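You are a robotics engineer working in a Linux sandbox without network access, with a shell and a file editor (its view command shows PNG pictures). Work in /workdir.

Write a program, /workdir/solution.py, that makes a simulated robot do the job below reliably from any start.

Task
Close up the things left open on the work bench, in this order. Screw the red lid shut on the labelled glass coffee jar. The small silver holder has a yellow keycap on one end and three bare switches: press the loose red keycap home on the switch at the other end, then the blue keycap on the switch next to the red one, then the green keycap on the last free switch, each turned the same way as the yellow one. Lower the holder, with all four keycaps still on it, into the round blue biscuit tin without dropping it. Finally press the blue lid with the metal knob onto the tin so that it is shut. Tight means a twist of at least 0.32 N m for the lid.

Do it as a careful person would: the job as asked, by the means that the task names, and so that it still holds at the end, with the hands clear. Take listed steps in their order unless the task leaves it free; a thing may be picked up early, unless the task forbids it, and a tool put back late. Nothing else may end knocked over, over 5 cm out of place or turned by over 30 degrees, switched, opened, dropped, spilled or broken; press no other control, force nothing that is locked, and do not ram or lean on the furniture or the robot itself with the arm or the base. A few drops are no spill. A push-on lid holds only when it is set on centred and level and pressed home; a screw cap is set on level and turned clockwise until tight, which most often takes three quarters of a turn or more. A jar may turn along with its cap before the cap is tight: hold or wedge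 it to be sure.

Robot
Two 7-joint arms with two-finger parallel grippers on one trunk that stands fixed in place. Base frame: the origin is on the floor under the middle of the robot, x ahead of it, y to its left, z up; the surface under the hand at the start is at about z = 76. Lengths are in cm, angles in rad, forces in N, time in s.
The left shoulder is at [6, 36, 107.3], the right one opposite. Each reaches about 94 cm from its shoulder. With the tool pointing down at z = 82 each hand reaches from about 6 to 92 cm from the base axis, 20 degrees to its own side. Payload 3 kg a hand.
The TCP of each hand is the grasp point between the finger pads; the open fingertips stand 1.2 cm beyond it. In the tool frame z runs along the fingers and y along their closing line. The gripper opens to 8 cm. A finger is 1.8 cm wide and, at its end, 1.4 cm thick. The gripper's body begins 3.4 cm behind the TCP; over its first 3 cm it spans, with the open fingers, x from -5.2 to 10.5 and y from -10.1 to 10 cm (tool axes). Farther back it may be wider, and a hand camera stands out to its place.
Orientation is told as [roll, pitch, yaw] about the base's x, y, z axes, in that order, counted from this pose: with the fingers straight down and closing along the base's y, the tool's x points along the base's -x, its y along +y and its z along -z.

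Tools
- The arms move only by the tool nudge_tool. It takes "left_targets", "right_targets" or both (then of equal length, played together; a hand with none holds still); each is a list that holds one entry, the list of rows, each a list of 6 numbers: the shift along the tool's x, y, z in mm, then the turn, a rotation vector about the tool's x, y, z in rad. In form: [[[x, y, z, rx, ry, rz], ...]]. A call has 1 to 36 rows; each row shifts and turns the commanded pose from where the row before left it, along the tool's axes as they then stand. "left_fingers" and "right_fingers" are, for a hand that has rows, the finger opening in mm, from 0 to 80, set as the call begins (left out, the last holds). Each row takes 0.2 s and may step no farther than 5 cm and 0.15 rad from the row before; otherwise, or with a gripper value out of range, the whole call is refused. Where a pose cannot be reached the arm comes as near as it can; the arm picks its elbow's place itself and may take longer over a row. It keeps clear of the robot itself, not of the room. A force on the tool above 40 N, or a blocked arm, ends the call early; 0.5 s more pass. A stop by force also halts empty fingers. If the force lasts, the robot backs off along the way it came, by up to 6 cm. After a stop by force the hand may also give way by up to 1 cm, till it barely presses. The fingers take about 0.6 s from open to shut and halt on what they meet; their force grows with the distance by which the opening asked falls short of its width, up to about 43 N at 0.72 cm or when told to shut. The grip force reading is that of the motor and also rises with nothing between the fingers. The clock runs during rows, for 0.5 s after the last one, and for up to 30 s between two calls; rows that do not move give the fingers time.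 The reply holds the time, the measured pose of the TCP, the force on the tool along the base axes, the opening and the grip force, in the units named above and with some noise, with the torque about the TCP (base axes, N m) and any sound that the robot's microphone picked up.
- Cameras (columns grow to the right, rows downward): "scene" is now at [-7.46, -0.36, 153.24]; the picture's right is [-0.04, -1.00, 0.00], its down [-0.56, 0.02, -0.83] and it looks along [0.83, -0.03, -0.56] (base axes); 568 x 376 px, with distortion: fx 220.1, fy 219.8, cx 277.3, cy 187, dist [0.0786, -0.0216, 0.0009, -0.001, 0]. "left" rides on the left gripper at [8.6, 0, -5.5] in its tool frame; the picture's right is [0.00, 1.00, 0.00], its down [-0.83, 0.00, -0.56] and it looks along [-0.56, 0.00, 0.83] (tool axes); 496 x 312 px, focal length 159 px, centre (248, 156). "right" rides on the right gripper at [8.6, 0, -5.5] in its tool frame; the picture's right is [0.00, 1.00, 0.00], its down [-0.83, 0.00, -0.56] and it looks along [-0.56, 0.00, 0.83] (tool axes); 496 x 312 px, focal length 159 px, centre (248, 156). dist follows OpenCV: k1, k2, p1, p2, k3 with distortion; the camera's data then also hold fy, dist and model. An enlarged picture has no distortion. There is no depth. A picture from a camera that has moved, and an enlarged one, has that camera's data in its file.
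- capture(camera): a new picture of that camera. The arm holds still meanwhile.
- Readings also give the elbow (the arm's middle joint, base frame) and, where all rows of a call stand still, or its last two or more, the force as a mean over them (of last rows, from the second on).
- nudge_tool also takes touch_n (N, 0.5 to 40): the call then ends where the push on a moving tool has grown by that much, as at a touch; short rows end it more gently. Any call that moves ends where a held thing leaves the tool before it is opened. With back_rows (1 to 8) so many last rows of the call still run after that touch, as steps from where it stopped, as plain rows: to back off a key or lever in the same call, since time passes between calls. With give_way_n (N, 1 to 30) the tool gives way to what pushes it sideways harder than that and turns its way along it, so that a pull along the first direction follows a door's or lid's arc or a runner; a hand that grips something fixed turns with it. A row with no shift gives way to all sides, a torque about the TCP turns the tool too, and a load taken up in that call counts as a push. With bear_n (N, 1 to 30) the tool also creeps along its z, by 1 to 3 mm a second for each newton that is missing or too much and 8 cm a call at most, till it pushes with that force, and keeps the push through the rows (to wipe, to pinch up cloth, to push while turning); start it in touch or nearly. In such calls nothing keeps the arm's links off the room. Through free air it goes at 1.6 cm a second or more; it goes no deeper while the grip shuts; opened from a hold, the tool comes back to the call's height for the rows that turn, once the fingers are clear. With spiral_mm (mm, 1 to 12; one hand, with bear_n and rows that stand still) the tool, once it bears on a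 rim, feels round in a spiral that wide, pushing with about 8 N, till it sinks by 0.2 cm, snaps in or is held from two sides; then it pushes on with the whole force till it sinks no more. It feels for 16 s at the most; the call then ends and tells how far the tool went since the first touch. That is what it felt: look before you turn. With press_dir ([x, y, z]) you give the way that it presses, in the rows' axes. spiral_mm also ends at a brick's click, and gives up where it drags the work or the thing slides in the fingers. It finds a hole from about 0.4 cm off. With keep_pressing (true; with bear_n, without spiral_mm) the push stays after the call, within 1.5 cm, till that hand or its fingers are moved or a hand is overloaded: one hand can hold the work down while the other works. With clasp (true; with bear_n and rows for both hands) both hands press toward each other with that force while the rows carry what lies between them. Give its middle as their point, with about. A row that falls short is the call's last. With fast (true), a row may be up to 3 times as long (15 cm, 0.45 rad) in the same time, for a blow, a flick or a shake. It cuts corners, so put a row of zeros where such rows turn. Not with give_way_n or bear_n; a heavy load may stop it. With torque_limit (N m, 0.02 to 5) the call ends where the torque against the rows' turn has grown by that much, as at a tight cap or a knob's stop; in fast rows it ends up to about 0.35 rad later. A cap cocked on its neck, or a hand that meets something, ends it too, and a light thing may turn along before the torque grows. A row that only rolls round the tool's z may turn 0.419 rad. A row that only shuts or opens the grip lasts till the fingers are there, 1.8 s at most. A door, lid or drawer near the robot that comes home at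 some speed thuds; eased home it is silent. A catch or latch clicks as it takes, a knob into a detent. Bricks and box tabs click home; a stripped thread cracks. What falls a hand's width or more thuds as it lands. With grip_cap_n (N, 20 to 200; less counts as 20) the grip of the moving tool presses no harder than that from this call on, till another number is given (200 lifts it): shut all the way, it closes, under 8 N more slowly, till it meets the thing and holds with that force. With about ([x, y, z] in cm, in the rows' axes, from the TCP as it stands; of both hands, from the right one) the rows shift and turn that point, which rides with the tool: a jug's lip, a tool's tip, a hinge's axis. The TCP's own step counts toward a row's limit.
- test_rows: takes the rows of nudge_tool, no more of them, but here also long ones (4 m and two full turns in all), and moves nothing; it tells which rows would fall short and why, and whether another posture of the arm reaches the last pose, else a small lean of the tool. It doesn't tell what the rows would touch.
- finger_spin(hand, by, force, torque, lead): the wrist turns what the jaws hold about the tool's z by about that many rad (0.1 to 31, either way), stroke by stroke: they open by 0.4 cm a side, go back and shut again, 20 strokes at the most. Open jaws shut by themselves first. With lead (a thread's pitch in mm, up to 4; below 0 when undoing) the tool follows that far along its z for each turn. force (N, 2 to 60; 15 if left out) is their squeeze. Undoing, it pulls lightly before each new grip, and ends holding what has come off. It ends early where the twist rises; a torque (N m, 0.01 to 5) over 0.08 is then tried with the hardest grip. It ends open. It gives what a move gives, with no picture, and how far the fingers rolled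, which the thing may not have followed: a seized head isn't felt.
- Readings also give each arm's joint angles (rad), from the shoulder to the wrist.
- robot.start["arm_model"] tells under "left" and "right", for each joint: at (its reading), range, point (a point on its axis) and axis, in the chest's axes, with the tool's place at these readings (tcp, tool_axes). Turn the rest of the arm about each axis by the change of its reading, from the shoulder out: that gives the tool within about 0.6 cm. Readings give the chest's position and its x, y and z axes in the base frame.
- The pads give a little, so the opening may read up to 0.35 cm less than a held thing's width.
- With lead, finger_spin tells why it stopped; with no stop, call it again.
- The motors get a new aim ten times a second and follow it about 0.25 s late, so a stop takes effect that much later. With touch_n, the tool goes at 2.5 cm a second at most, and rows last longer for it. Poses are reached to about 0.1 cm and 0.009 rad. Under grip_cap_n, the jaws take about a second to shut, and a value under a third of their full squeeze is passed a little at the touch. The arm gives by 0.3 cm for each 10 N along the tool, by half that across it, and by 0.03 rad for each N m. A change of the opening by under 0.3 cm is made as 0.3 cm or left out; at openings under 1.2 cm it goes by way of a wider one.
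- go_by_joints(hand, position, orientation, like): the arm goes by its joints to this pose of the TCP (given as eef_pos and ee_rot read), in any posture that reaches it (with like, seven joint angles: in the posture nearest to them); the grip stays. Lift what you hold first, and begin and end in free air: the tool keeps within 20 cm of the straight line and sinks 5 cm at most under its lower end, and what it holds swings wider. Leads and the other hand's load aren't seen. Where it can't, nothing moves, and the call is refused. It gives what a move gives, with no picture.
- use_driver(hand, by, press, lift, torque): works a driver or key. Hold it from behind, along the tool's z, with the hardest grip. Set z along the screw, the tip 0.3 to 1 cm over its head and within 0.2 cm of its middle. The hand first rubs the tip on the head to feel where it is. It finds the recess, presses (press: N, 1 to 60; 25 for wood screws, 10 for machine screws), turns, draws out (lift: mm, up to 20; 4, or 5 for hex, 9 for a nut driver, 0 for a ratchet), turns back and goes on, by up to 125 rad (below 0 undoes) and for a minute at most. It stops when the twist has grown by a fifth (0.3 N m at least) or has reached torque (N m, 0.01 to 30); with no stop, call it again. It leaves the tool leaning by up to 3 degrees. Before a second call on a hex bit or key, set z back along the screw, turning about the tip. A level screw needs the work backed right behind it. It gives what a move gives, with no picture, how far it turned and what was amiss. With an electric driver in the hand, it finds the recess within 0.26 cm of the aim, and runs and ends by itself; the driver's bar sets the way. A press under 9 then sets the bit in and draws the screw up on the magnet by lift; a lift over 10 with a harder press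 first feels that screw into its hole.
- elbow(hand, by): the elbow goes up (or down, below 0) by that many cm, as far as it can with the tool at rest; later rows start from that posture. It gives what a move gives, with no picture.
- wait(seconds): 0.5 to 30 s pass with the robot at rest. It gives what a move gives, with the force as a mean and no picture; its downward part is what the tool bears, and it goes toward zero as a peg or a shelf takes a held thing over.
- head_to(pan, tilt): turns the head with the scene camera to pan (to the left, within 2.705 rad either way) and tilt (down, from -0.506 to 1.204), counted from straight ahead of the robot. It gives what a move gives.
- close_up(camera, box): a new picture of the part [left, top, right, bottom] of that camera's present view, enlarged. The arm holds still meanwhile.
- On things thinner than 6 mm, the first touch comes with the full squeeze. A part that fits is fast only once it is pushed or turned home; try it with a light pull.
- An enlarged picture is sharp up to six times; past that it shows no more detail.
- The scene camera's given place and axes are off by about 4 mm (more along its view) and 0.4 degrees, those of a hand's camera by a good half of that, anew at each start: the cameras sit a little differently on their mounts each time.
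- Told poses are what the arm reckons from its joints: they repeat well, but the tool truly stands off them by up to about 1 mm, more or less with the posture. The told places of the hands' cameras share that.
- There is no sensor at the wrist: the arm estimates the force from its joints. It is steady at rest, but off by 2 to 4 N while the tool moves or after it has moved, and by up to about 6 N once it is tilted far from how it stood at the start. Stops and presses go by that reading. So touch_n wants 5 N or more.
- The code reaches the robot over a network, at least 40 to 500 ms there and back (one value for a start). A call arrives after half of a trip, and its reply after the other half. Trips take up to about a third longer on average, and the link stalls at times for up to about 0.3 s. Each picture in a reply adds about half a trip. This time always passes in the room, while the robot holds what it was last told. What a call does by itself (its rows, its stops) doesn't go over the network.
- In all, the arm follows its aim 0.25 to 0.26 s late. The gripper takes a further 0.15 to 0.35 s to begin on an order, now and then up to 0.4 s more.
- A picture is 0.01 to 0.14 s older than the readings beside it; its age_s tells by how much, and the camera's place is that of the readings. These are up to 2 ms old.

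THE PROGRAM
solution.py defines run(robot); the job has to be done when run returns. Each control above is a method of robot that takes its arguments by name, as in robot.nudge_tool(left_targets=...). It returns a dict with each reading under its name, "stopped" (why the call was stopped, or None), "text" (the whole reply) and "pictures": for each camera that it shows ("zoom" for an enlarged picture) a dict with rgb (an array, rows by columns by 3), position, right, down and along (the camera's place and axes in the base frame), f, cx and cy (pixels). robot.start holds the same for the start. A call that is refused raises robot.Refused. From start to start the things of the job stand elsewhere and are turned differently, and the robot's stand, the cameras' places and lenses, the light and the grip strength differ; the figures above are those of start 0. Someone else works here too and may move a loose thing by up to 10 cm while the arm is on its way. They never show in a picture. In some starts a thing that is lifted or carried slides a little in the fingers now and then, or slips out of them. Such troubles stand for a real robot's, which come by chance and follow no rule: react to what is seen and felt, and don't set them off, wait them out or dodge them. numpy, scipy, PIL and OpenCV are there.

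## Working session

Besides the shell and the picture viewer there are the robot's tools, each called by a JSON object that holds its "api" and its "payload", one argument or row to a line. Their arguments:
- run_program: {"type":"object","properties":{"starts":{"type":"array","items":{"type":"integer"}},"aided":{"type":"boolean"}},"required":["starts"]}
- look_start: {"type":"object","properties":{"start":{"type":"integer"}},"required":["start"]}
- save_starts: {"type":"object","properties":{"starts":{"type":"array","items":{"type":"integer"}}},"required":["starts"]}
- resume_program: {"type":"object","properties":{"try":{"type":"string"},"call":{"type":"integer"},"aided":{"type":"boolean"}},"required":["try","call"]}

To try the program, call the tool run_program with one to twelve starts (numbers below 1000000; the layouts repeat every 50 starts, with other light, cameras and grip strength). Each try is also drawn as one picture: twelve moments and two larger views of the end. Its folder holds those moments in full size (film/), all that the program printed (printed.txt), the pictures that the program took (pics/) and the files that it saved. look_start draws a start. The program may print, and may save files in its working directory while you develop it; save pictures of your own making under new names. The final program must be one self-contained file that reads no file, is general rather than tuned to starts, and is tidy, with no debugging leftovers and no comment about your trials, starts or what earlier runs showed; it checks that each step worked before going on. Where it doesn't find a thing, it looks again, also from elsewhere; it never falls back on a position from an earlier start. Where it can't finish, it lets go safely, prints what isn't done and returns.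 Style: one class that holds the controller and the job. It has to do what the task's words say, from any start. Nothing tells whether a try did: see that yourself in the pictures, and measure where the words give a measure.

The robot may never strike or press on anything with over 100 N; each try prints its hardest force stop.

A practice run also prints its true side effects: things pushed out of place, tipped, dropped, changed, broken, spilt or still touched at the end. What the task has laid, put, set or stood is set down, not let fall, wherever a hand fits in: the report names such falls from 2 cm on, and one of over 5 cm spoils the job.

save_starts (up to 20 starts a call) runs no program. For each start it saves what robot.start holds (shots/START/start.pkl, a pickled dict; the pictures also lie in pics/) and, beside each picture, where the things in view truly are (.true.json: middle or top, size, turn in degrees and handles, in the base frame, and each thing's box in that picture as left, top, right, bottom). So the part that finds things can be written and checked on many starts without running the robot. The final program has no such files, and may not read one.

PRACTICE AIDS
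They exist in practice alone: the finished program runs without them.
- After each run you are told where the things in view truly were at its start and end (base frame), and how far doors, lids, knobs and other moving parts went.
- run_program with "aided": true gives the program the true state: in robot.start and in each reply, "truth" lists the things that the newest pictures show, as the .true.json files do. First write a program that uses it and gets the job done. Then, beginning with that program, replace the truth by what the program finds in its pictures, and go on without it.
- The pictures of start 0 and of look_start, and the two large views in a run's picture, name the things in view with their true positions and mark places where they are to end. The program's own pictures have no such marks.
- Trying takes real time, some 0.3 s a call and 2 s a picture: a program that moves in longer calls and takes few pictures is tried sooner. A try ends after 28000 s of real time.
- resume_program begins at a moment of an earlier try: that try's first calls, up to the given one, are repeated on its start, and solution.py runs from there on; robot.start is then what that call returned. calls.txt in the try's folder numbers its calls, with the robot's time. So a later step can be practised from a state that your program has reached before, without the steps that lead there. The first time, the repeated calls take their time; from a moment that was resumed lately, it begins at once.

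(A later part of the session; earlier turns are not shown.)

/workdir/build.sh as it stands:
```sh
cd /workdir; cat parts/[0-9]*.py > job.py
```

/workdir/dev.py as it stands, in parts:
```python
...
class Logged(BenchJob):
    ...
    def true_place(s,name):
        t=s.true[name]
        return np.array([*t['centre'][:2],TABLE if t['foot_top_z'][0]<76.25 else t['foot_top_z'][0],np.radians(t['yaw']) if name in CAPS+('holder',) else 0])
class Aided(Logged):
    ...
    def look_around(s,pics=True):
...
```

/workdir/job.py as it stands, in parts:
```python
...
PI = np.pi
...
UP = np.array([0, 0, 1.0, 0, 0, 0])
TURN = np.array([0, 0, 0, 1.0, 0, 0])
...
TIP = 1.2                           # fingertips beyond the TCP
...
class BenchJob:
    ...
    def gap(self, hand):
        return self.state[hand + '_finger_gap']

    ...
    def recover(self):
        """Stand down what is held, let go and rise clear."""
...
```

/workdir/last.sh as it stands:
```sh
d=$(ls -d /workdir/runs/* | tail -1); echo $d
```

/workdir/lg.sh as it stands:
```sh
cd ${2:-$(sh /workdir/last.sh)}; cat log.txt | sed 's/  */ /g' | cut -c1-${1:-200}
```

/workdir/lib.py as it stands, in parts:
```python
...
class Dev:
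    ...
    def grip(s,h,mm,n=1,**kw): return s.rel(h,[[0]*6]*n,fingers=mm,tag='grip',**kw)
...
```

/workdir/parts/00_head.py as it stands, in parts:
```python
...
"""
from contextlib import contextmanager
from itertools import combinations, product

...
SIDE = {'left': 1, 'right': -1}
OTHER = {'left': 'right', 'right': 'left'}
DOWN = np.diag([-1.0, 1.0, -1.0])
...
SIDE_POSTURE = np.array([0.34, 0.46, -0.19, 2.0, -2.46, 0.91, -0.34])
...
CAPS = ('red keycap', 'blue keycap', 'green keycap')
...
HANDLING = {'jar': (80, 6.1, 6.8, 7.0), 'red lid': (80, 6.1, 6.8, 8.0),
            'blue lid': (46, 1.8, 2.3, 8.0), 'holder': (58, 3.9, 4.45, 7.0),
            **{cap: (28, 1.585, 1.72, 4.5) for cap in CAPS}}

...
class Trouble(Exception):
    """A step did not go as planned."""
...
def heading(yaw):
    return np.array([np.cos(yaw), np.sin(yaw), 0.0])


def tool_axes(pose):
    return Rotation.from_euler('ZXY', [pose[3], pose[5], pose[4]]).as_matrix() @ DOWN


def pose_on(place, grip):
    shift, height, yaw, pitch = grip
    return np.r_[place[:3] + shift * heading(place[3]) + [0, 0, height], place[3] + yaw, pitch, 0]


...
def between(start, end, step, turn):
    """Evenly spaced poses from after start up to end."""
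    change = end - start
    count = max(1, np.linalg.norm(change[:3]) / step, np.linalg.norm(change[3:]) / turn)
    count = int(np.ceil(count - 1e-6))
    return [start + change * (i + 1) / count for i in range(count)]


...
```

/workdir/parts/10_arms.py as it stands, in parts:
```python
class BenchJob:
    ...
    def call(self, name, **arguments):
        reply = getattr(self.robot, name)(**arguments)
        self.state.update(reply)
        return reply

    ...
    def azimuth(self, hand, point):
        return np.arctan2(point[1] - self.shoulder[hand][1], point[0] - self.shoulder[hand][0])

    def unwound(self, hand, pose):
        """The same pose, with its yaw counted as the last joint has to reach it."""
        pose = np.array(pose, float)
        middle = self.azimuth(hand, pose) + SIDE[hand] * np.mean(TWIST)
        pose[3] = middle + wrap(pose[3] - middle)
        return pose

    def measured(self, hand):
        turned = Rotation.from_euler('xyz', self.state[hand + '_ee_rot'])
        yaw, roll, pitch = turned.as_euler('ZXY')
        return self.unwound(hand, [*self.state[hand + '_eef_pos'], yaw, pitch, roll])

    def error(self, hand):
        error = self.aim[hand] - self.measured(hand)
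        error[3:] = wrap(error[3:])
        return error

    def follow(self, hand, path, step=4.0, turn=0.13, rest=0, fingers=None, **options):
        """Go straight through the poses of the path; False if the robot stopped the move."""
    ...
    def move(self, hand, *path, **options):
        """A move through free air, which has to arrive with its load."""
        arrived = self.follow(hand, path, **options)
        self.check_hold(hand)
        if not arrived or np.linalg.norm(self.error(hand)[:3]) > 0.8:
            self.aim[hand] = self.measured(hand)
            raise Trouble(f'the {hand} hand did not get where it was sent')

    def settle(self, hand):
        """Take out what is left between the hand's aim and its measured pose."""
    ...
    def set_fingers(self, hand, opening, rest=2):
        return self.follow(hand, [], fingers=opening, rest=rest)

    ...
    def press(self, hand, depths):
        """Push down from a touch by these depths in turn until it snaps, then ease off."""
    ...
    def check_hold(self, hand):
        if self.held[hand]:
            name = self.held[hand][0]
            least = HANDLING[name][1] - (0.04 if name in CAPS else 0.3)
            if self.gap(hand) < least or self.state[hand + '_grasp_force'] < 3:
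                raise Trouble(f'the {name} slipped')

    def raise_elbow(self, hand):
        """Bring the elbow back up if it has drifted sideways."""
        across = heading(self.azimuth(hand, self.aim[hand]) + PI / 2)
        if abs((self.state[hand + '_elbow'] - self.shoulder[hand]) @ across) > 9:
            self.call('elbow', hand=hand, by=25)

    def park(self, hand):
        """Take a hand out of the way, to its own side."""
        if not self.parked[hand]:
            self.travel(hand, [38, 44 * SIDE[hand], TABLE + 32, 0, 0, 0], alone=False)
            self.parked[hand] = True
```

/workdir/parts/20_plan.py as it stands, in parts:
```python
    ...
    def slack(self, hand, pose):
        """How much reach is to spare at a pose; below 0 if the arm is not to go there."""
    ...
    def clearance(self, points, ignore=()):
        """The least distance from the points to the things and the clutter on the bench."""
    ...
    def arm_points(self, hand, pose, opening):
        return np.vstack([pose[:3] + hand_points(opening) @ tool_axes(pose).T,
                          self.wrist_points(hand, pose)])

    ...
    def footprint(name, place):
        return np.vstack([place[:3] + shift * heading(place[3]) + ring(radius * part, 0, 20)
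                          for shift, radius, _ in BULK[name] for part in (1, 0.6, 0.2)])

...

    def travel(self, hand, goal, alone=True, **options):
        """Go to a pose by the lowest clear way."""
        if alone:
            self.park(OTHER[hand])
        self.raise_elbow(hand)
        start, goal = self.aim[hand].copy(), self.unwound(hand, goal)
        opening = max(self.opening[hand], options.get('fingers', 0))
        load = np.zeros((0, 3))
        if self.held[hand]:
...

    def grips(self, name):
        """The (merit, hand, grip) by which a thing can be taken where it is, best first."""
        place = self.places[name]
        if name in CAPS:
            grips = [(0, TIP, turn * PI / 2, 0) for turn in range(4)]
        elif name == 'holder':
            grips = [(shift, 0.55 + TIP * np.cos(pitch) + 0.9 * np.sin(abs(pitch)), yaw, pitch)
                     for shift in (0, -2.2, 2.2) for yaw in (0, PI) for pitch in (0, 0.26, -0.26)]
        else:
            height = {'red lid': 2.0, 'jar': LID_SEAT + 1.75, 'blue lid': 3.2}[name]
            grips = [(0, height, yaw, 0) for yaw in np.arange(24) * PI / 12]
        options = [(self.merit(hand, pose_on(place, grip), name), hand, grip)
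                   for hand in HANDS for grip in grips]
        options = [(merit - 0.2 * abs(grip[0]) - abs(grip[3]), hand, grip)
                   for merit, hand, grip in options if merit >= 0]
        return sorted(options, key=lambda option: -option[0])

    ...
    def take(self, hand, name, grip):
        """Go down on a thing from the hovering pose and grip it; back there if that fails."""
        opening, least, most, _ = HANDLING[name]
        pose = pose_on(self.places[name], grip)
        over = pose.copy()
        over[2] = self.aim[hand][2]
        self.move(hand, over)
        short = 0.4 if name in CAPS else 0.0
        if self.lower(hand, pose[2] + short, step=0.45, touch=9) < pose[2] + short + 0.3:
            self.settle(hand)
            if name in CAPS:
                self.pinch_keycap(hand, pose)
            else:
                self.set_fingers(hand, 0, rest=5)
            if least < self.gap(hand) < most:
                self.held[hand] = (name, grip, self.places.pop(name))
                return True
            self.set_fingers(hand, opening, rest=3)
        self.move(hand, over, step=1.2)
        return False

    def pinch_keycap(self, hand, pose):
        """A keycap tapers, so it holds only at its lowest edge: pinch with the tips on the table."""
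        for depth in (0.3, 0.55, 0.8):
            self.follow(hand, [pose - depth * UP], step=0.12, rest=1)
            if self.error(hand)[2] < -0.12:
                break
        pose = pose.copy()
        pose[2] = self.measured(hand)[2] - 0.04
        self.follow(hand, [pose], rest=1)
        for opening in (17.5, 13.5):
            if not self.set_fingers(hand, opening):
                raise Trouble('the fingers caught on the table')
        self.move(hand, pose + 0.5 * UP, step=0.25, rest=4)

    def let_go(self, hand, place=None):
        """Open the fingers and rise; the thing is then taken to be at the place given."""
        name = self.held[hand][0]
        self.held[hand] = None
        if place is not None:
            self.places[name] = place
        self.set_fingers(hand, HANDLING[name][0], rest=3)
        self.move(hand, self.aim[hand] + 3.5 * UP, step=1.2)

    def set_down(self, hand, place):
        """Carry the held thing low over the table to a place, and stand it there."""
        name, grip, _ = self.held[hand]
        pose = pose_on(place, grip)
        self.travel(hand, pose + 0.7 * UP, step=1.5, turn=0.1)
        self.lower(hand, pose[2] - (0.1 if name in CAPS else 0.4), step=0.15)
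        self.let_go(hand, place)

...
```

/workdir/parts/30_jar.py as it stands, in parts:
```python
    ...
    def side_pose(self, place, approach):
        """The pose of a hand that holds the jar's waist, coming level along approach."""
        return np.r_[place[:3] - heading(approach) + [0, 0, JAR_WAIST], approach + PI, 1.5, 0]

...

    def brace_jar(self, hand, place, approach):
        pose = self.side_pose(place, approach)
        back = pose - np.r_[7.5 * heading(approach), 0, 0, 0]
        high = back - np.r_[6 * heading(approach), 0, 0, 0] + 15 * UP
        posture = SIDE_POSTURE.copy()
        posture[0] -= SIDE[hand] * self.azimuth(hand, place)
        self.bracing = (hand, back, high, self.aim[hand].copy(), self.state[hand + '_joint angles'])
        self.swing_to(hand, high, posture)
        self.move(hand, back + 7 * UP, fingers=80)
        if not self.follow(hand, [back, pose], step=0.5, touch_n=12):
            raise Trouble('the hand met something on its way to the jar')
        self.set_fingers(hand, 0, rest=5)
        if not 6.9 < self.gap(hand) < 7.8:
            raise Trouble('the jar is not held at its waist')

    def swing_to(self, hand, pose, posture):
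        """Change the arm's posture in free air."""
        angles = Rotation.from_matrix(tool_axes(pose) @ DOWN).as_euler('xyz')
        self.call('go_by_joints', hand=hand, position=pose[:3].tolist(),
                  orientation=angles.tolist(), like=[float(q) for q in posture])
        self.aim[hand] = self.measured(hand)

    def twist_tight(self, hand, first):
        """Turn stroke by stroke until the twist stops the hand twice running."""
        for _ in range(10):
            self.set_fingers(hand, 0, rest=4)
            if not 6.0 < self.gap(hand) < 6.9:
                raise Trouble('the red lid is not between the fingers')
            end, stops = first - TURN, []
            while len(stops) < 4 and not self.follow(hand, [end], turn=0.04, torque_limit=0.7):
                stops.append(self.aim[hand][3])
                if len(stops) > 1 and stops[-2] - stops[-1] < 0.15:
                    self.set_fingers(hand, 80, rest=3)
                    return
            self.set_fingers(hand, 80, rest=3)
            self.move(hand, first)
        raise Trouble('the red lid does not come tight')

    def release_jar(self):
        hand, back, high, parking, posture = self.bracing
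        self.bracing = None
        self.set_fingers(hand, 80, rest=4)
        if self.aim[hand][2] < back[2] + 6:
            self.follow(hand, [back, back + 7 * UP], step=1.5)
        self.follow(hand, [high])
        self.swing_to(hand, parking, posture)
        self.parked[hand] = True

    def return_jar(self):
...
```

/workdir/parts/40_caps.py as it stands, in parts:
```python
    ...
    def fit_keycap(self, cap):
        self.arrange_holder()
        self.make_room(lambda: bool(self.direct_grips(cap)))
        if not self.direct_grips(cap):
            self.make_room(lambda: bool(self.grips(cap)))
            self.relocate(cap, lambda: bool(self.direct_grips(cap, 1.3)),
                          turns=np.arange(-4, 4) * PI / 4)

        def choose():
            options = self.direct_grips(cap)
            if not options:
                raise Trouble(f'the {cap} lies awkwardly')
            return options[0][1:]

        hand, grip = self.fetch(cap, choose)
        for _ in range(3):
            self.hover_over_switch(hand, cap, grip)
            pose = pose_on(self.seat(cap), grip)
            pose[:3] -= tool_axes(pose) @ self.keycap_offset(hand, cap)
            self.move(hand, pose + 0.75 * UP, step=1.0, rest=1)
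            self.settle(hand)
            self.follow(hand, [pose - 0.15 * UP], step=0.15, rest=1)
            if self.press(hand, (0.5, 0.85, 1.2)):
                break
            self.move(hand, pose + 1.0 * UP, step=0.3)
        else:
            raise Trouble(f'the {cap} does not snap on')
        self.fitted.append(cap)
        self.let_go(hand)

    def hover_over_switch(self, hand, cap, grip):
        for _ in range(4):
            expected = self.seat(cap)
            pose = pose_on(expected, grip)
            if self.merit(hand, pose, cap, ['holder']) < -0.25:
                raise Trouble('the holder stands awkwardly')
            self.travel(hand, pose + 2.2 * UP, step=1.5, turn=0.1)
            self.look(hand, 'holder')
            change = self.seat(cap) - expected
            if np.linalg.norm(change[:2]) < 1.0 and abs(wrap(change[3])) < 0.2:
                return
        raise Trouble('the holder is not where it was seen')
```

```bash
cd /workdir && sh lg.sh 330 | grep -v "settle" | sed -n '18,32p'; sh lg.sh 400 runs/025_start3 | grep "passed its limit"
```

```text
 18 36.7 l trial<_run_code<_run_module_as_main [60.96 20.07 80.16 0. -0. 0. ] F [0.6, -0.3, 0.3] Tz -0.1 g 3.02 0.1 
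 19 37.8 l travel<trial<_run_code [61. 19.93 80.15 0. -0. 0. ] F [0.5, 0.3, 0.4] Tz -0.07 g 3.02 0.1 
 20 39.2 l trial<_run_code<_run_module_as_main [60.98 19.93 77.62 0. 0. 0. ] F [-0.5, 0.9, 0.3] Tz 0.11 g 3.02 0.1 
 21 41.3 l trial<_run_code<_run_module_as_main [60.97 19.93 77.25 0. 0. 0. ] F [-3.4, 1.6, 9.5] Tz 0.0 g 3.02 0.3 
 22 42.3 l trial<_run_code<_run_module_as_main [60.97 19.93 77.25 0. 0. 0. ] F [-0.8, 0.7, 3.2] Tz 0.0 g 3.02 0.6 
 23 43.7 l set_fingers<trial<_run_code [60.97 19.91 77.25 0. 0. 0. ] F [-0.5, 0.5, 3.0] Tz -0.03 g 1.91 0.0 
 24 45.5 l set_fingers<trial<_run_code [60.97 19.92 77.25 0. 0. 0. ] F [0.0, 0.9, 0.8] Tz -0.03 g 1.57 39.2 ['stopped in row 3 (left hand): the held thing left the tool; the commanded pose is now the measured one']
 25 47.3 l trial<_run_code<_run_module_as_main [61.02 19.91 78.04 0. 0. 0. ] F [0.9, 0.8, -1.0] Tz 0.0 g 1.57 38.9 
 26 52.3 l trial<_run_code<_run_module_as_main [61. 19.96 78.05 -0. -0. -0. ] F [-0.7, 1.5, -0.7] Tz -0.02 g 1.57 39.0 
 27 57.2 l trial<_run_code<_run_module_as_main [60.99 19.96 78.04 0. -0. 0. ] F [1.8, 0.0, -0.3] Tz -0.02 g 1.57 39.4 
 28 62.2 l trial<_run_code<_run_module_as_main [60.97 19.92 78.04 -0. -0. -0. ] F [-0.4, 0.5, 1.0] Tz 0.02 g 1.57 39.7 
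 29 63.6 l trial<_run_code<_run_module_as_main [61.02 19.9 77.23 -0. -0. -0. ] F [-0.8, -0.4, 2.6] Tz 0.32 g 1.57 39.4 
 30 65.3 l set_fingers<trial<_run_code [61.02 19.9 77.24 -0. -0. -0. ] F [0.5, -0.4, 0.9] Tz 0.26 g 2.99 0.1 
 31 66.1 l trial<_run_code<_run_module_as_main [61. 19.91 80.18 -0. -0. -0. ] F [0.1, 1.2, -1.4] Tz -0.05 g 2.99 0.1 
 32 67.3 l travel<trial<_run_code [61.02 19.76 80.21 -0. -0. -0. ] F [0.5, 1.0, -0.9] Tz -0.05 g 2.99 0.0 
191 286.2 l set_fingers<pinch_keycap<take [60.89 14.84 77.22 0. -0. 0. ] F [-0.2, 1.1, 1.8] Tz 0.09 g 2.18 0.3 ['stopped in row 1 (left hand): the force on the tool passed its limit at 40 N (the readings are from after the ']
205 305.8 l set_fingers<pinch_keycap<take [60.94 14.93 77.23 -0. 0. 0. ] F [-0.1, -0.5, 1.2] Tz -0.14 g 2.18 0.1 ['stopped in row 1 (left hand): the force on the tool passed its limit at 40 N (the readings are from after the ']
```

```bash
cd /workdir && cat > lab.py <<'E'
from dev import *
def out(*a):
    with open('lab.txt','a') as f: f.write(' '.join(str(x) for x in a)+'\n')
class Lab(Aided):
    def setup(s):
        s.clutter=np.full((160,280),99.); s.table_edge=np.full((160,280),99.)
        s.look_around()
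    def st(s,h,cap):
        t=s.true[cap]; p=s.measured(h); o=tool_axes(p).T@(np.array(t['centre'])-p[:3])
        return 'g%.2f/%.0f t%d z%.1f'%(s.gap(h),s.state[h+'_grasp_force'],t['tilt'],o[2]) if s.gap(h)>1.45 and abs(o[1])<.6 and o[2]<1.05 else 'LOST'
    def trial(s,h,cap,load,opens,turn=0,after=None):
        s.places[cap]=s.true_place(cap)
        if s.true[cap]['tilt']>8: out(cap,'tilted',s.true[cap]['tilt']); return False
        pl=s.places[cap].copy()
        pose=pose_on(pl,(0,TIP,turn,0))
        if s.slack(h,pose)<2: pose[3]+=PI
        s.travel(h,pose+1.5*UP,fingers=28)
        s.move(h,pose+.35*UP,step=.8); s.settle(h); s.set_fingers(h,opens[0])
        for depth in (0.3,0.55,0.8):
            s.follow(h,[pose-depth*UP],step=.12,rest=1)
            if s.error(h)[2]<-.12: break
        z0=s.measured(h)[2]; pose[2]=z0-load
        s.follow(h,[pose],rest=1)
        r=['F%.0f'%s.state[h+'_contact_force'][2]]
        for o in opens[1:]:
            if not s.set_fingers(h,o,rest=3): r.append('STOP'+s.state['stopped'][-60:])
        r.append('dz%.2f'%(s.measured(h)[2]-z0)); r.append(s.st(h,cap))
        pose[2]=z0
        a=pose+.6*UP
        s.follow(h,[a],step=.25,rest=2); r.append(s.st(h,cap))
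        if after is not None: s.set_fingers(h,after)
        if r[-1]!='LOST':
            s.follow(h,[a+.6*TURN,a-.3*TURN+np.r_[0,1,0,0,0,0],a],rest=15); r.append(s.st(h,cap))
        out(cap[0],load,opens,'%.1f'%turn,after,'|'.join(r))
        s.follow(h,[pose] if r[-1]!='LOST' else [],step=.2); s.set_fingers(h,28,rest=3); s.move(h,s.aim[h]+1.5*UP)
        return True
E
cat > solution.py <<'E'
import sys; sys.path.insert(0,'/workdir')
from lab import *
def run(robot):
    s=Lab(robot); s.setup()
    R=[(l,o,t) for l in (0.04,.25,.5) for o in ((19.5,16),(19.5,14.5)) for t in (0,PI/2)]
    caps=['blue keycap','red keycap','green keycap']
    for rep in range(3):
        for l,o,t in R:
            try:
                while caps and not s.trial('left',caps[0],l,o,t): caps.pop(0)
            except Trouble as e: out('trouble',e); caps.pop(0); s.recover()
E
```

```text
(no output)
```

{"api": "run_program", "payload": {
  "starts": [0,4],
  "aided": true
}}

```text
start 0: the program ran to its end; ended at 787 s after 429 calls; force stops 2, the hardest at 40 N; side effects: none; picture: runs/027_start0/film.png
truly, at the start (base frame, cm): coffee jar middle [53.9, 33.1, 84.1], turned 173.0 degrees; keycap holder middle [71.3, 8.0, 77.0], turned -10.0 degrees; biscuit tin middle [70.0, -17.0, 80.2], turned -90.0 degrees; lid middle [49.0, 24.0, 77.3], turned -90.0 degrees; lid middle [50.5, -6.0, 77.7], turned -90.0 degrees; blue keycap middle [61.0, 20.0, 76.5], turned 0.0 degrees; spare direction pad middle [58.1, -47.1, 80.3], slid to -0.0 (shut 0.0, open 0.2); spare blue thumb stick middle [57.2, -49.0, 81.1], turned to 0.0 degrees (shut 0.0, open 22.0); green keycap middle [69.0, 0.0, 76.5], turned 0.0 degrees; spare back bumper middle [60.5, -48.0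, 79.8], slid to -0.0 (shut 0.0, open 0.1); red keycap middle [69.0, 20.0, 76.5], turned 0.0 degrees; game controller middle [55.9, -52.0, 78.2], turned -90.0 degrees; spare orange thumb stick middle [57.2, -54.7, 81.1], turned to 0.0 degrees (shut 0.0, open 22.0); test button middle [75.0, 36.2, 78.1], slid to -0.0 (shut 0.0, open 0.2); cell tester middle [75.0, 34.0, 77.8], turned -90.0 degrees; yellow keycap middle [75.1, 7.3, 78.5], turned -10.0 degrees
truly, at the end (base frame, cm): coffee jar middle [54.3, 33.4, 84.1], turned -177.0 degrees; keycap holder middle [71.3, 8.0, 77.0], turned -10.0 degrees; biscuit tin middle [70.0, -17.0, 80.2], turned -90.0 degrees; blue keycap middle [61.6, 18.3, 76.5], turned 34.0 degrees; red keycap middle [69.0, 20.0, 76.5], turned 0.0 degrees; lid middle [49.0, 24.0, 77.3], turned -90.0 degrees; yellow keycap middle [75.1, 7.3, 78.5], turned -10.0 degrees; green keycap middle [69.0, 0.0, 76.5], turned 0.0 degrees; cell tester middle [75.0, 34.0, 77.8], turned -90.0 degrees; lid middle [50.5, -6.0, 77.7], turned -90.0 degrees; rechargeable cell middle [91.6, 31.0, 76.9], turned 7.0 degrees; cross screwdriver middle [45.0, -55.0, 77.5], turned -90.0 degrees; rechargeable cell middle [91.2, 33.9, 76.9], turned 7.0 degrees; cell tray middle [91.0, 35.5, 76.5], turned -83.0 degrees; rechargeable cell middle [90.9, 36.8, 76.9], turned 7.0 degrees; game controller middle [55.9, -52.0, 78.2], turned -90.0 degrees
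truly, parts that move: spare direction pad slides from 0 (shut) to 2 (open) mm: -0 at the start, -0 to -0 on the way, -0 at the end; spare blue thumb stick turns from 0 (shut) to 22 (open) degrees: 0 at the start, 0 to 0 on the way, 0 at the end; spare back bumper slides from 0 (shut) to 1 (open) mm: -0 at the start, -0 to -0 on the way, -0 at the end; spare orange thumb stick turns from 0 (shut) to 22 (open) degrees: 0 at the start, 0 to 0 on the way, 0 at the end; test button slides from 0 (shut) to 2 (open) mm: -0 at the start, -0 to -0 on the way, -0 at the end; kitchen scale tare button slides from 0 (shut) to 2 (open) mm: -0 at the start, -0 to -0 on the way, -0 at the end; spare next bumper slides from 0 (shut) to 1 (open) mm: -0 at the start, -0 to -0 on the way, -0 at the end

start 4: the program ran to its end; ended at 974 s after 431 calls; force stops 7, the hardest at 48 N; side effects: none; picture: runs/027_start4/film.png
truly, at the start (base frame, cm): coffee jar middle [53.6, 48.9, 84.1], turned 24.0 degrees; keycap holder middle [71.9, 6.4, 77.0], turned -166.0 degrees; biscuit tin middle [70.0, -17.0, 80.2], turned -90.0 degrees; blue keycap middle [61.0, 20.0, 76.5], turned 0.0 degrees; lid middle [49.0, 24.0, 77.3], turned -90.0 degrees; test button middle [75.0, 36.2, 78.1], slid to -0.0 (shut 0.0, open 0.2); red keycap middle [69.0, 20.0, 76.5], turned 0.0 degrees; cell tester middle [75.0, 34.0, 77.8], turned -90.0 degrees; charger switch middle [77.0, 46.6, 78.9], turned to 10.0 degrees (shut 10.0, open -10.0); microfibre cloth middle [95.9, 37.4, 127.0], its own corners [[82.4, 54.3, 122.8], [82.9, 22.1, 122.3], [111.2, 21.2, 127.4], [111.4, 53.5, 127.3]], 94% lying open; yellow keycap middle [68.1, 5.4, 78.5], turned -166.0 degrees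; lid middle [50.5, -6.0, 77.7], turned -90.0 degrees; green keycap middle [69.0, 0.0, 76.5], turned 0.0 degrees; cell charger middle [82.0, 50.0, 78.1], turned -90.0 degrees; rechargeable cell middle [91.2, 33.9, 76.9], turned 7.0 degrees; rechargeable cell middle [91.6, 31.0, 76.9], turned 7.0 degrees
truly, at the end (base frame, cm): coffee jar middle [53.6, 48.9, 84.1], turned 24.0 degrees; keycap holder middle [71.9, 6.4, 77.0], turned -166.0 degrees; biscuit tin middle [70.0, -17.0, 80.2], turned -90.0 degrees; blue keycap middle [61.5, 21.5, 76.5], turned 29.0 degrees; red keycap middle [69.0, 20.0, 76.5], turned 0.0 degrees; lid middle [49.0, 24.0, 77.3], turned -90.0 degrees; yellow keycap middle [68.1, 5.4, 78.5], turned -166.0 degrees; cell tester middle [75.0, 34.0, 77.8], turned -90.0 degrees; green keycap middle [69.0, 0.0, 76.5], turned 0.0 degrees; lid middle [50.5, -6.0, 77.7], turned -90.0 degrees; rechargeable cell middle [91.6, 31.0, 76.9], turned 7.0 degrees; rechargeable cell middle [91.2, 33.9, 76.9], turned 7.0 degrees; cell tray middle [91.0, 35.5, 76.5], turned -83.0 degrees; rechargeable cell middle [90.9, 36.9, 76.9], turned 7.0 degrees; cross screwdriver middle [45.0, -55.0, 77.5], turned -90.0 degrees; spare blue thumb stick middle [57.2, -48.9, 81.1], turned to 0.0 degrees (shut 0.0, open 22.0)
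truly, parts that move: test button slides from 0 (shut) to 2 (open) mm: -0 at the start, -0 to -0 on the way, -0 at the end; charger switch turns from 10 (shut) to -10 (open) degrees: 10 at the start, 10 to 10 on the way, 10 at the end; spare blue thumb stick turns from 0 (shut) to 22 (open) degrees: 0 at the start, 0 to 0 on the way, 0 at the end; spare direction pad slides from 0 (shut) to 2 (open) mm: -0 at the start, -0 to -0 on the way, -0 at the end; spare orange thumb stick turns from 0 (shut) to 22 (open) degrees: 0 at the start, 0 to 0 on the way, 0 at the end; spare back bumper slides from 0 (shut) to 1 (open) mm: -0 at the start, -0 to -0 on the way, -0 at the end; spare next bumper slides from 0 (shut) to 1 (open) mm: -0 at the start, -0 to -0 on the way, -0 at the end; kitchen scale tare button slides from 0 (shut) to 2 (open) mm: -0 at the start, -0 to -0 on the way, -0 at the end
```

```bash
cd /workdir && cat runs/027*/lab.txt | sort -k2,5 | cut -c1-150
```

```text
b 0.04 (19.5, 14.5) 0.0 None F2|dz0.00|g1.65/8 t4 z0.6|g1.65/8 t4 z0.6|g1.65/7 t4 z0.6
b 0.04 (19.5, 14.5) 0.0 None F3|dz0.00|g1.65/8 t5 z0.6|g1.65/8 t5 z0.7|g1.65/8 t4 z0.7
b 0.04 (19.5, 14.5) 0.0 None F3|dz0.00|g1.65/8 t9 z0.6|g1.65/7 t9 z0.6|g1.65/8 t9 z0.6
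b 0.04 (19.5, 14.5) 0.0 None F4|dz0.00|g1.65/7 t5 z0.7|g1.65/7 t9 z0.8|g1.65/7 t9 z0.8
b 0.04 (19.5, 14.5) 0.0 None F4|dz0.00|g1.65/8 t7 z0.5|g1.64/8 t7 z0.5|g1.64/8 t7 z0.5
b 0.04 (19.5, 14.5) 0.0 None F4|dz0.01|g1.65/7 t5 z0.6|g1.65/7 t7 z0.7|g1.65/7 t7 z0.8
b 0.04 (19.5, 14.5) 1.6 None F-0|dz0.13|g1.62/7 t0 z0.9|LOST
b 0.04 (19.5, 14.5) 1.6 None F-2|dz0.01|g1.65/8 t6 z0.6|g1.64/8 t8 z0.6|g1.64/8 t8 z0.7
b 0.04 (19.5, 14.5) 1.6 None F2|dz0.00|g1.65/8 t0 z0.7|g1.65/7 t0 z0.7|LOST
b 0.04 (19.5, 14.5) 1.6 None F2|dz0.02|g1.64/8 t0 z0.7|g1.64/8 t0 z0.7|LOST
b 0.04 (19.5, 14.5) 1.6 None F2|dz0.04|g1.65/8 t0 z0.8|LOST
b 0.04 (19.5, 14.5) 1.6 None F3|dz0.00|g1.65/9 t5 z0.8|g1.65/8 t7 z0.7|g1.62/8 t7 z0.8
b 0.04 (19.5, 16) 0.0 None F-1|STOPng left the tool; the commanded pose is now the measured one|dz0.00|g1.68/4 t2 z0.7|g1.69/3 t2 z0.6|g1.69/4 t2 z0.6
b 0.04 (19.5, 16) 0.0 None F1|dz0.00|g1.69/3 t8 z0.5|g1.68/3 t9 z0.6|g1.68/3 t11 z0.6
b 0.04 (19.5, 16) 0.0 None F3|dz0.00|g1.68/4 t7 z0.6|g1.68/4 t10 z0.7|g1.68/3 t10 z0.7
b 0.04 (19.5, 16) 0.0 None F3|dz0.00|g1.68/5 t5 z0.7|g1.65/5 t10 z0.8|g1.65/5 t10 z0.8
b 0.04 (19.5, 16) 0.0 None F3|dz0.00|g1.69/3 t2 z0.7|g1.69/3 t2 z0.6|g1.69/3 t2 z0.6
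b 0.04 (19.5, 16) 0.0 None F4|STOPng left the tool; the commanded pose is now the measured one|dz0.00|g1.57/39 t8 z0.6|g1.57/39 t8 z0.6|g1.57/39 t8 z0
b 0.04 (19.5, 16) 1.6 None F1|dz0.03|g1.68/4 t0 z0.8|g1.65/4 t6 z0.9|g1.65/4 t6 z0.8
b 0.04 (19.5, 16) 1.6 None F2|STOPng left the tool; the commanded pose is now the measured one|dz0.00|g1.59/26 t9 z0.6|g1.59/25 t9 z0.6|g1.59/26 t9 z0
b 0.04 (19.5, 16) 1.6 None F2|STOPng left the tool; the commanded pose is now the measured one|dz0.50|LOST|LOST
b 0.04 (19.5, 16) 1.6 None F3|dz0.01|g1.68/4 t5 z0.7|g1.68/4 t5 z0.7|g1.65/4 t7 z0.7
b 0.04 (19.5, 16) 1.6 None F4|dz0.00|g1.68/4 t6 z0.6|g1.68/4 t6 z0.6|g1.68/4 t7 z0.6
b 0.04 (19.5, 16) 1.6 None F4|dz0.01|g1.69/3 t7 z0.6|g1.69/2 t7 z0.6|g1.69/3 t7 z0.6
b 0.25 (19.5, 14.5) 0.0 None F5|STOP after the stop); the commanded pose is now the measured one|dz0.01|g1.67/4 t5 z0.6|g1.67/5 t5 z0.5|g1.67/5 t5 z0.
b 0.25 (19.5, 14.5) 0.0 None F5|dz0.00|g1.65/8 t5 z0.6|g1.64/8 t7 z0.6|g1.64/8 t7 z0.6
b 0.25 (19.5, 14.5) 0.0 None F7|dz-0.01|g1.62/13 t6 z0.6|g1.62/13 t6 z0.6|g1.62/13 t6 z0.6
b 0.25 (19.5, 14.5) 0.0 None F7|dz0.00|g1.65/9 t7 z0.6|g1.65/9 t7 z0.7|g1.65/9 t7 z0.6
b 0.25 (19.5, 14.5) 0.0 None F8|dz0.00|g1.65/12 t11 z0.6|g1.65/12 t11 z0.6|g1.65/12 t11 z0.6
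b 0.25 (19.5, 14.5) 0.0 None F8|dz0.00|g1.66/7 t5 z0.7|g1.65/7 t5 z0.6|g1.65/7 t8 z0.6
b 0.25 (19.5, 14.5) 1.6 None F4|STOP after the stop); the commanded pose is now the measured one|dz0.03|g1.66/8 t6 z0.6|g1.65/7 t8 z0.7|g1.65/6 t8 z0.
b 0.25 (19.5, 14.5) 1.6 None F7|dz0.00|g1.65/10 t3 z0.7|g1.65/9 t3 z0.6|g1.65/9 t3 z0.6
b 0.25 (19.5, 14.5) 1.6 None F7|dz0.00|g1.65/8 t6 z0.6|g1.65/9 t6 z0.5|g1.65/9 t6 z0.6
b 0.25 (19.5, 14.5) 1.6 None F7|dz0.00|g1.65/9 t9 z0.6|g1.65/9 t9 z0.6|g1.65/9 t9 z0.6
b 0.25 (19.5, 14.5) 1.6 None F7|dz0.00|g1.66/8 t0 z0.7|LOST
b 0.25 (19.5, 14.5) 1.6 None F7|dz0.05|g1.62/7 t0 z0.8|g1.62/8 t0 z0.8|LOST
b 0.25 (19.5, 16) 0.0 None F4|dz0.00|g1.61/2 t1 z0.7|g1.69/3 t1 z0.7|g1.69/3 t12 z0.9
b 0.25 (19.5, 16) 0.0 None F4|dz0.00|g1.66/3 t1 z0.6|g1.69/3 t1 z0.6|g1.69/4 t1 z0.6
b 0.25 (19.5, 16) 0.0 None F4|dz0.00|g1.71/4 t4 z0.7|g1.69/4 t4 z0.6|g1.69/4 t4 z0.6
b 0.25 (19.5, 16) 0.0 None F6|dz0.00|g1.68/4 t8 z0.6|g1.68/4 t8 z0.6|g1.68/4 t8 z0.6
b 0.25 (19.5, 16) 0.0 None F6|dz0.00|g1.68/5 t7 z0.6|g1.68/4 t9 z0.7|g1.68/4 t9 z0.7
b 0.25 (19.5, 16) 0.0 None F8|STOPng left the tool; the commanded pose is now the measured one|dz0.00|g1.57/39 t7 z0.6|g1.57/39 t7 z0.6|g1.57/39 t7 z0
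b 0.25 (19.5, 16) 1.6 None F6|STOPng left the tool; the commanded pose is now the measured one|dz0.00|g1.59/27 t10 z0.6|g1.59/29 t10 z0.5|g1.59/28 t10
b 0.25 (19.5, 16) 1.6 None F6|dz-0.02|g1.68/4 t11 z0.5|g1.68/5 t11 z0.5|g1.68/5 t11 z0.5
b 0.25 (19.5, 16) 1.6 None F7|STOP after the stop); the commanded pose is now the measured one|dz0.00|g1.68/4 t6 z0.6|g1.68/4 t6 z0.6|g1.68/4 t6 z0.7
b 0.25 (19.5, 16) 1.6 None F7|STOP after the stop); the commanded pose is now the measured one|dz0.00|g1.71/2 t8 z0.6|g1.71/2 t8 z0.6|g1.69/2 t10 z0.6
b 0.25 (19.5, 16) 1.6 None F7|STOPng left the tool; the commanded pose is now the measured one|dz0.01|g1.68/4 t7 z0.6|g1.68/3 t6 z0.6|g1.68/4 t7 z0.6
b 0.25 (19.5, 16) 1.6 None F8|dz0.00|g1.68/3 t8 z0.6|g1.68/4 t8 z0.7|g1.68/3 t8 z0.6
b 0.5 (19.5, 14.5) 0.0 None F10|STOP after the stop); the commanded pose is now the measured one|dz0.01|g1.65/8 t8 z0.5|g1.65/8 t8 z0.6|g1.65/8 t8 z0.
b 0.5 (19.5, 14.5) 0.0 None F11|dz0.00|g1.65/10 t13 z0.5|g1.65/10 t13 z0.6|g1.65/10 t13 z0.5
b 0.5 (19.5, 14.5) 0.0 None F11|dz0.00|g1.66/8 t0 z0.6|g1.65/7 t0 z0.6|g1.63/7 t8 z0.8
b 0.5 (19.5, 14.5) 0.0 None F11|dz0.00|g1.66/8 t10 z0.6|g1.65/8 t10 z0.5|g1.65/8 t10 z0.5
b 0.5 (19.5, 14.5) 0.0 None F12|dz0.01|g1.65/12 t0 z0.7|g1.65/11 t0 z0.7|LOST
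b 0.5 (19.5, 14.5) 0.0 None F16|STOP after the stop); the commanded pose is now the measured one|dz0.02|g1.65/10 t0 z0.7|g1.62/8 t9 z1.0|g1.62/8 t8 z1
b 0.5 (19.5, 14.5) 1.6 None F10|dz0.00|g1.66/8 t0 z0.6|LOST
b 0.5 (19.5, 14.5) 1.6 None F11|dz0.02|g1.65/7 t9 z0.6|g1.65/7 t9 z0.6|g1.65/7 t9 z0.6
b 0.5 (19.5, 14.5) 1.6 None F12|dz0.00|g1.65/8 t3 z0.6|g1.65/8 t3 z0.7|g1.65/8 t3 z0.6
b 0.5 (19.5, 14.5) 1.6 None F12|dz0.00|g1.65/9 t0 z0.7|LOST
b 0.5 (19.5, 14.5) 1.6 None F12|dz0.01|g1.65/10 t2 z0.7|g1.65/10 t2 z0.8|g1.65/10 t2 z0.7
b 0.5 (19.5, 14.5) 1.6 None F13|STOP after the stop); the commanded pose is now the measured one|dz0.00|g1.67/8 t15 z0.4|g1.67/8 t15 z0.5|g1.67/8 t15 
b 0.5 (19.5, 16) 0.0 None F10|STOPng left the tool; the commanded pose is now the measured one|dz0.00|g1.57/43 t11 z0.6|g1.57/44 t11 z0.6|g1.57/43 t11
b 0.5 (19.5, 16) 0.0 None F10|dz-0.02|g1.68/5 t0 z0.7|LOST
b 0.5 (19.5, 16) 0.0 None F11|STOPng left the tool; the commanded pose is now the measured one|dz0.44|LOST|LOST
b 0.5 (19.5, 16) 0.0 None F11|dz0.00|g1.71/3 t0 z0.7|g1.69/3 t0 z0.7|g1.67/2 t9 z0.8
b 0.5 (19.5, 16) 0.0 None F12|dz-0.03|g1.68/4 t1 z0.6|g1.69/4 t1 z0.6|g1.67/3 t10 z0.8
b 0.5 (19.5, 16) 0.0 None F12|dz0.03|g1.71/4 t0 z0.7|g1.69/3 t1 z0.7|LOST
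b 0.5 (19.5, 16) 1.6 None F10|STOP after the stop); the commanded pose is now the measured one|dz-0.02|g1.71/2 t9 z0.5|g1.69/2 t10 z0.6|g1.69/1 t10 z0
b 0.5 (19.5, 16) 1.6 None F10|dz0.01|g1.71/4 t0 z0.8|g1.68/4 t0 z0.7|LOST
b 0.5 (19.5, 16) 1.6 None F11|STOPng left the tool; the commanded pose is now the measured one|dz0.02|g1.59/28 t0 z0.7|g1.59/28 t0 z0.6|LOST
b 0.5 (19.5, 16) 1.6 None F11|dz-0.01|g1.71/4 t5 z0.6|g1.68/3 t10 z0.7|g1.68/4 t10 z0.7
b 0.5 (19.5, 16) 1.6 None F11|dz0.00|g1.68/5 t4 z0.7|g1.68/4 t4 z0.7|g1.68/4 t4 z0.7
b 0.5 (19.5, 16) 1.6 None F11|dz0.01|g1.68/4 t0 z0.7|LOST
```

```bash
cd /workdir && python - <<'E'
def sub(f,a,b,n=1):
    s=open(f).read(); assert a in s,(f,a); open(f,'w').write(s.replace(a,b,n))
s=open('parts/20_plan.py').read()
a=s.index('    def pinch_keycap('); b=s.index('    def let_go(')
s=s[:a]+'''    def pinch_keycap(self, hand, pose):
        """A keycap tapers and holds only at its lowest edge: pinch it lightly, tips on the table."""
        self.set_fingers(hand, 19.5)
        for depth in (0.3, 0.55, 0.8):
            self.follow(hand, [pose - depth * UP], step=0.12, rest=1)
            if self.error(hand)[2] < -0.12:
                break
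        pose = pose.copy()
        pose[2] = self.measured(hand)[2] - 0.04
        self.follow(hand, [pose], rest=1)
        self.set_fingers(hand, 14.5, rest=3)
        self.move(hand, pose + 0.55 * UP, step=0.25, rest=2)

'''+s[b:]
a=s.index('    def travel('); b=s.index('    def grips(')
s=s[:a]+'''    def is_clear(self, hand, pose, opening):
        """Whether the arm and its load can pass through a pose."""
        points, margin = self.arm_points(hand, pose, opening), 1.0
        if self.held[hand]:
            name, (shift, height, yaw, _), _ = self.held[hand]
            centre = pose[:3] - shift * heading(pose[3] - yaw) - [0, 0, height]
            points, margin = np.vstack([points, self.footprint(name, np.r_[centre, pose[3] - yaw])]), 0.4
        return self.clearance(points) > margin and self.slack(hand, pose) > -1.5

    def travel(self, hand, goal, alone=True, **options):
        """Go to a pose by the lowest clear way; a load stays low for as long as it can."""
        if alone:
            self.park(OTHER[hand])
        self.raise_elbow(hand)
        start, goal = self.aim[hand].copy(), self.unwound(hand, goal)
        opening = max(self.opening[hand], options.get('fingers', 0))
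        lead = []
        if self.held[hand] and goal[2] > start[2] + 1:
            poses = between(start, np.r_[goal[:2], start[2], goal[3:]], 1.0, 0.1)
            poses = list(takewhile(lambda pose: self.is_clear(hand, pose, opening), poses))
            lead = poses[-3:-2]
        for first in [*lead, start]:
            across = np.cross((goal - first)[:3], [0, 0, 1])
            across = np.r_[across / (np.linalg.norm(across) + 1e-6), 0, 0, 0]
            for more, detour in product((0, 1, 2, 3.5, 5, 7, 10, 14, 18, 22), (0, 4, -4, 8, -8, 13, -13)):
                path = [first.copy(), (first + goal) / 2 + detour * across, goal.copy()]
                for pose in path:
                    pose[2] = max(first[2], goal[2]) + more
                poses = [path[0], *between(path[0], path[1], 1.5, 0.15),
                         *between(path[1], path[2], 1.5, 0.15)]
                if all(self.is_clear(hand, pose, opening) for pose in poses):
                    return self.move(hand, first, *path, goal, **options)
        raise Trouble(f'no clear way for the {hand} hand')

'''+s[b:]
s=s.replace("short = 0.4 if name in CAPS else 0.0","short = 0.35 if name in CAPS else 0.0")
s=s.replace('''        self.travel(hand, pose + 0.7 * UP, step=1.5, turn=0.1)
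''','''        self.travel(hand, pose + 0.5 * UP, step=1.5, turn=0.1)
''')
s=s.replace('''        options = [(merit - 0.2 * abs(grip[0]) - abs(grip[3]), hand, grip)
''','''        crosswise = 2.0 * (name in CAPS)
        options = [(merit - 0.2 * abs(grip[0]) - abs(grip[3]) - crosswise * abs(np.sin(grip[2])), hand, grip)
''')
open('parts/20_plan.py','w').write(s)
sub('parts/00_head.py','from itertools import combinations, product','from itertools import combinations, product, takewhile')
sub('parts/00_head.py','(28, 1.585, 1.72, 4.5)','(28, 1.58, 1.76, 4.5)')
sub('parts/10_arms.py',"least = HANDLING[name][1] - (0.04 if name in CAPS else 0.3)","least = HANDLING[name][1] - (0.06 if name in CAPS else 0.3)")
sub('parts/10_arms.py',"self.state[hand + '_grasp_force'] < 3","self.state[hand + '_grasp_force'] < 2.5")
sub('parts/40_caps.py','''            if self.press(hand, (0.5, 0.85, 1.2)):
''','''            self.set_fingers(hand, 11.5)
            if self.press(hand, (0.5, 0.85, 1.2)):
''')
sub('parts/40_caps.py','pose + 2.2 * UP','pose + 1.6 * UP')
E
sh build.sh; cat > solution.py <<'E'
import sys; sys.path.insert(0,'/workdir')
import dev
def run(robot): dev.Aided(robot).run()
E
sh lg.sh 200 runs/025_start4 | grep -B6 -A12 REFUSED | grep -v "capture\|close_up"
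```

```text
 55 121.8 l settle<take<fetch [53.75 48.93 92.14 1.32 0.01 0. ] F [-3.0, -0.1, -1.7] Tz -0.11 g 8.0 0.1 
 56 124.2 l set_fingers<take<fetch [53.75 48.92 92.13 1.32 0.01 0. ] F [-3.1, -0.2, -1.5] Tz -0.11 g 6.41 28.3 
 57 127.0 l travel<tighten_lid<close_jar [49.05 38.37 92.88 1.32 0.01 0. ] F [-3.3, -0.5, -7.0] Tz -0.14 g 6.41 27.7 ([49.1, 38.4, 84.9], 0) 
 58 129.7 l lower<tighten_lid<close_jar [49.06 38.32 92.16 1.32 0.01 0. ] F [-1.9, 0.3, -6.7] Tz -0.11 g 6.41 27.9 ([49.1, 38.4, 84.2], 0) ['stopped in row 8 (left hand): the force on the tool changed
 59 131.6 l set_fingers<tighten_lid<close_jar [49.09 38.33 92.13 1.32 0.01 0. ] F [-2.2, 0.3, -1.2] Tz -0.07 g 8.0 0.0 
 60 132.8 l tighten_lid<close_jar<_run_code [49.11 38.32 92.12 1.19 -0.01 0. ] F [-1.3, -0.8, -0.9] Tz -0.11 g 8.0 0.0 
REFUSED go_by_joints it found no way there; nothing moved
 61 135.1 r set_fingers<release_jar<recover [ 38.05 -43.92 107.98 -0. 0. -0. ] F [1.2, -1.8, -0.4] Tz -0.1 g 8.0 0.0 
 62 142.6 r release_jar<recover<_run_code [38.1 29.15 97.17 3.83 1.5 0.01] F [2.4, 1.2, 0.5] Tz -0.09 g 8.0 0.1 
 63 147.4 r swing_to<release_jar<recover [ 37.95 -44.01 107.99 -0. 0. -0. ] F [-0.6, -1.7, 0.3] Tz -0.08 g 8.0 0.1 
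 64 148.9 l set_fingers<recover<_run_code [49.1 38.33 92.12 1.19 -0.01 0. ] F [-1.2, -0.2, -0.5] Tz -0.06 g 8.0 0.1 
 65 150.5 l recover<_run_code<_run_module_as_main [49.08 38.3 97.98 1.19 -0.01 0. ] F [-1.3, 1.1, -2.7] Tz -0.04 g 8.0 0.0 
 66 154.2 l travel<park<look_around [ 38.01 43.98 107.98 -0. 0. 0. ] F [-2.9, -0.2, -1.2] Tz -0.02 g 8.0 0.0 
 70 160.6 l travel<fetch<tighten_lid [49.12 38.31 99.12 1.3 -0.01 0. ] F [-0.7, 1.3, -0.1] Tz -0.05 g 8.0 0.0 
```

```bash
cd /workdir && python - <<'E'
def sub(f,a,b,n=1):
    s=open(f).read(); assert a in s,(f,a); open(f,'w').write(s.replace(a,b,n))
s=open('parts/30_jar.py').read()
a=s.index('    def brace_jar('); b=s.index('    def twist_tight(')
s=s[:a]+'''    def brace_jar(self, hand, place, approach):
        pose = self.side_pose(place, approach)
        back = pose - np.r_[7.5 * heading(approach), 0, 0, 0]
        posture = SIDE_POSTURE.copy()
        posture[0] -= SIDE[hand] * self.azimuth(hand, place)
        highs = [back - np.r_[away * heading(approach), 0, 0, 0] + up * UP
                 for away, up in ((10, 17), (6, 15), (16, 17), (10, 22), (20, 22))]
        parking = self.aim[hand].copy(), self.state[hand + '_joint angles']
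        self.swing_to(hand, highs, posture)
        self.bracing = (hand, back, self.aim[hand].copy(), *parking)
        self.move(hand, back + 7 * UP, fingers=80)
        if not self.follow(hand, [back, pose], step=0.5, touch_n=12):
            raise Trouble('the hand met something on its way to the jar')
        self.set_fingers(hand, 0, rest=5)
        if not 6.9 < self.gap(hand) < 7.8:
            raise Trouble('the jar is not held at its waist')

    def swing_to(self, hand, poses, posture):
        """Change the arm's posture in free air, going to the first pose that it can."""
        for pose in poses:
            angles = Rotation.from_matrix(tool_axes(pose) @ DOWN).as_euler('xyz')
            with suppress(self.robot.Refused):
                self.call('go_by_joints', hand=hand, position=pose[:3].tolist(),
                          orientation=angles.tolist(), like=[float(q) for q in posture])
                self.aim[hand] = self.measured(hand)
                return
        raise Trouble(f'the {hand} arm cannot change its posture')

'''+s[b:]
s=s.replace('''        hand, back, high, parking, posture = self.bracing
        self.bracing = None
''','''        hand, back, high, parking, posture = self.bracing
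''')
s=s.replace('''        self.swing_to(hand, parking, posture)
        self.parked[hand] = True
''','''        self.swing_to(hand, [parking + up * UP for up in (0, 3, -3, 6)], posture)
        self.bracing, self.parked[hand] = None, True
''')
open('parts/30_jar.py','w').write(s)
sub('parts/00_head.py','import contextmanager','import contextmanager, suppress')
E
sh build.sh; python -c "import dev"; cat > sm.sh <<'E'
# summary of notable log lines of runs matching prefix
for d in /workdir/runs/$1*; do echo "== $d"; grep -h "TROUBLE\|REFUSED\|MOVED\|TILTED\|passed its limit\|held thing left" $d/log.txt | sed 's/  */ /g' | cut -c1-${2:-170} | uniq | head -${3:-14}; done
E
```

```text
(no output)
```

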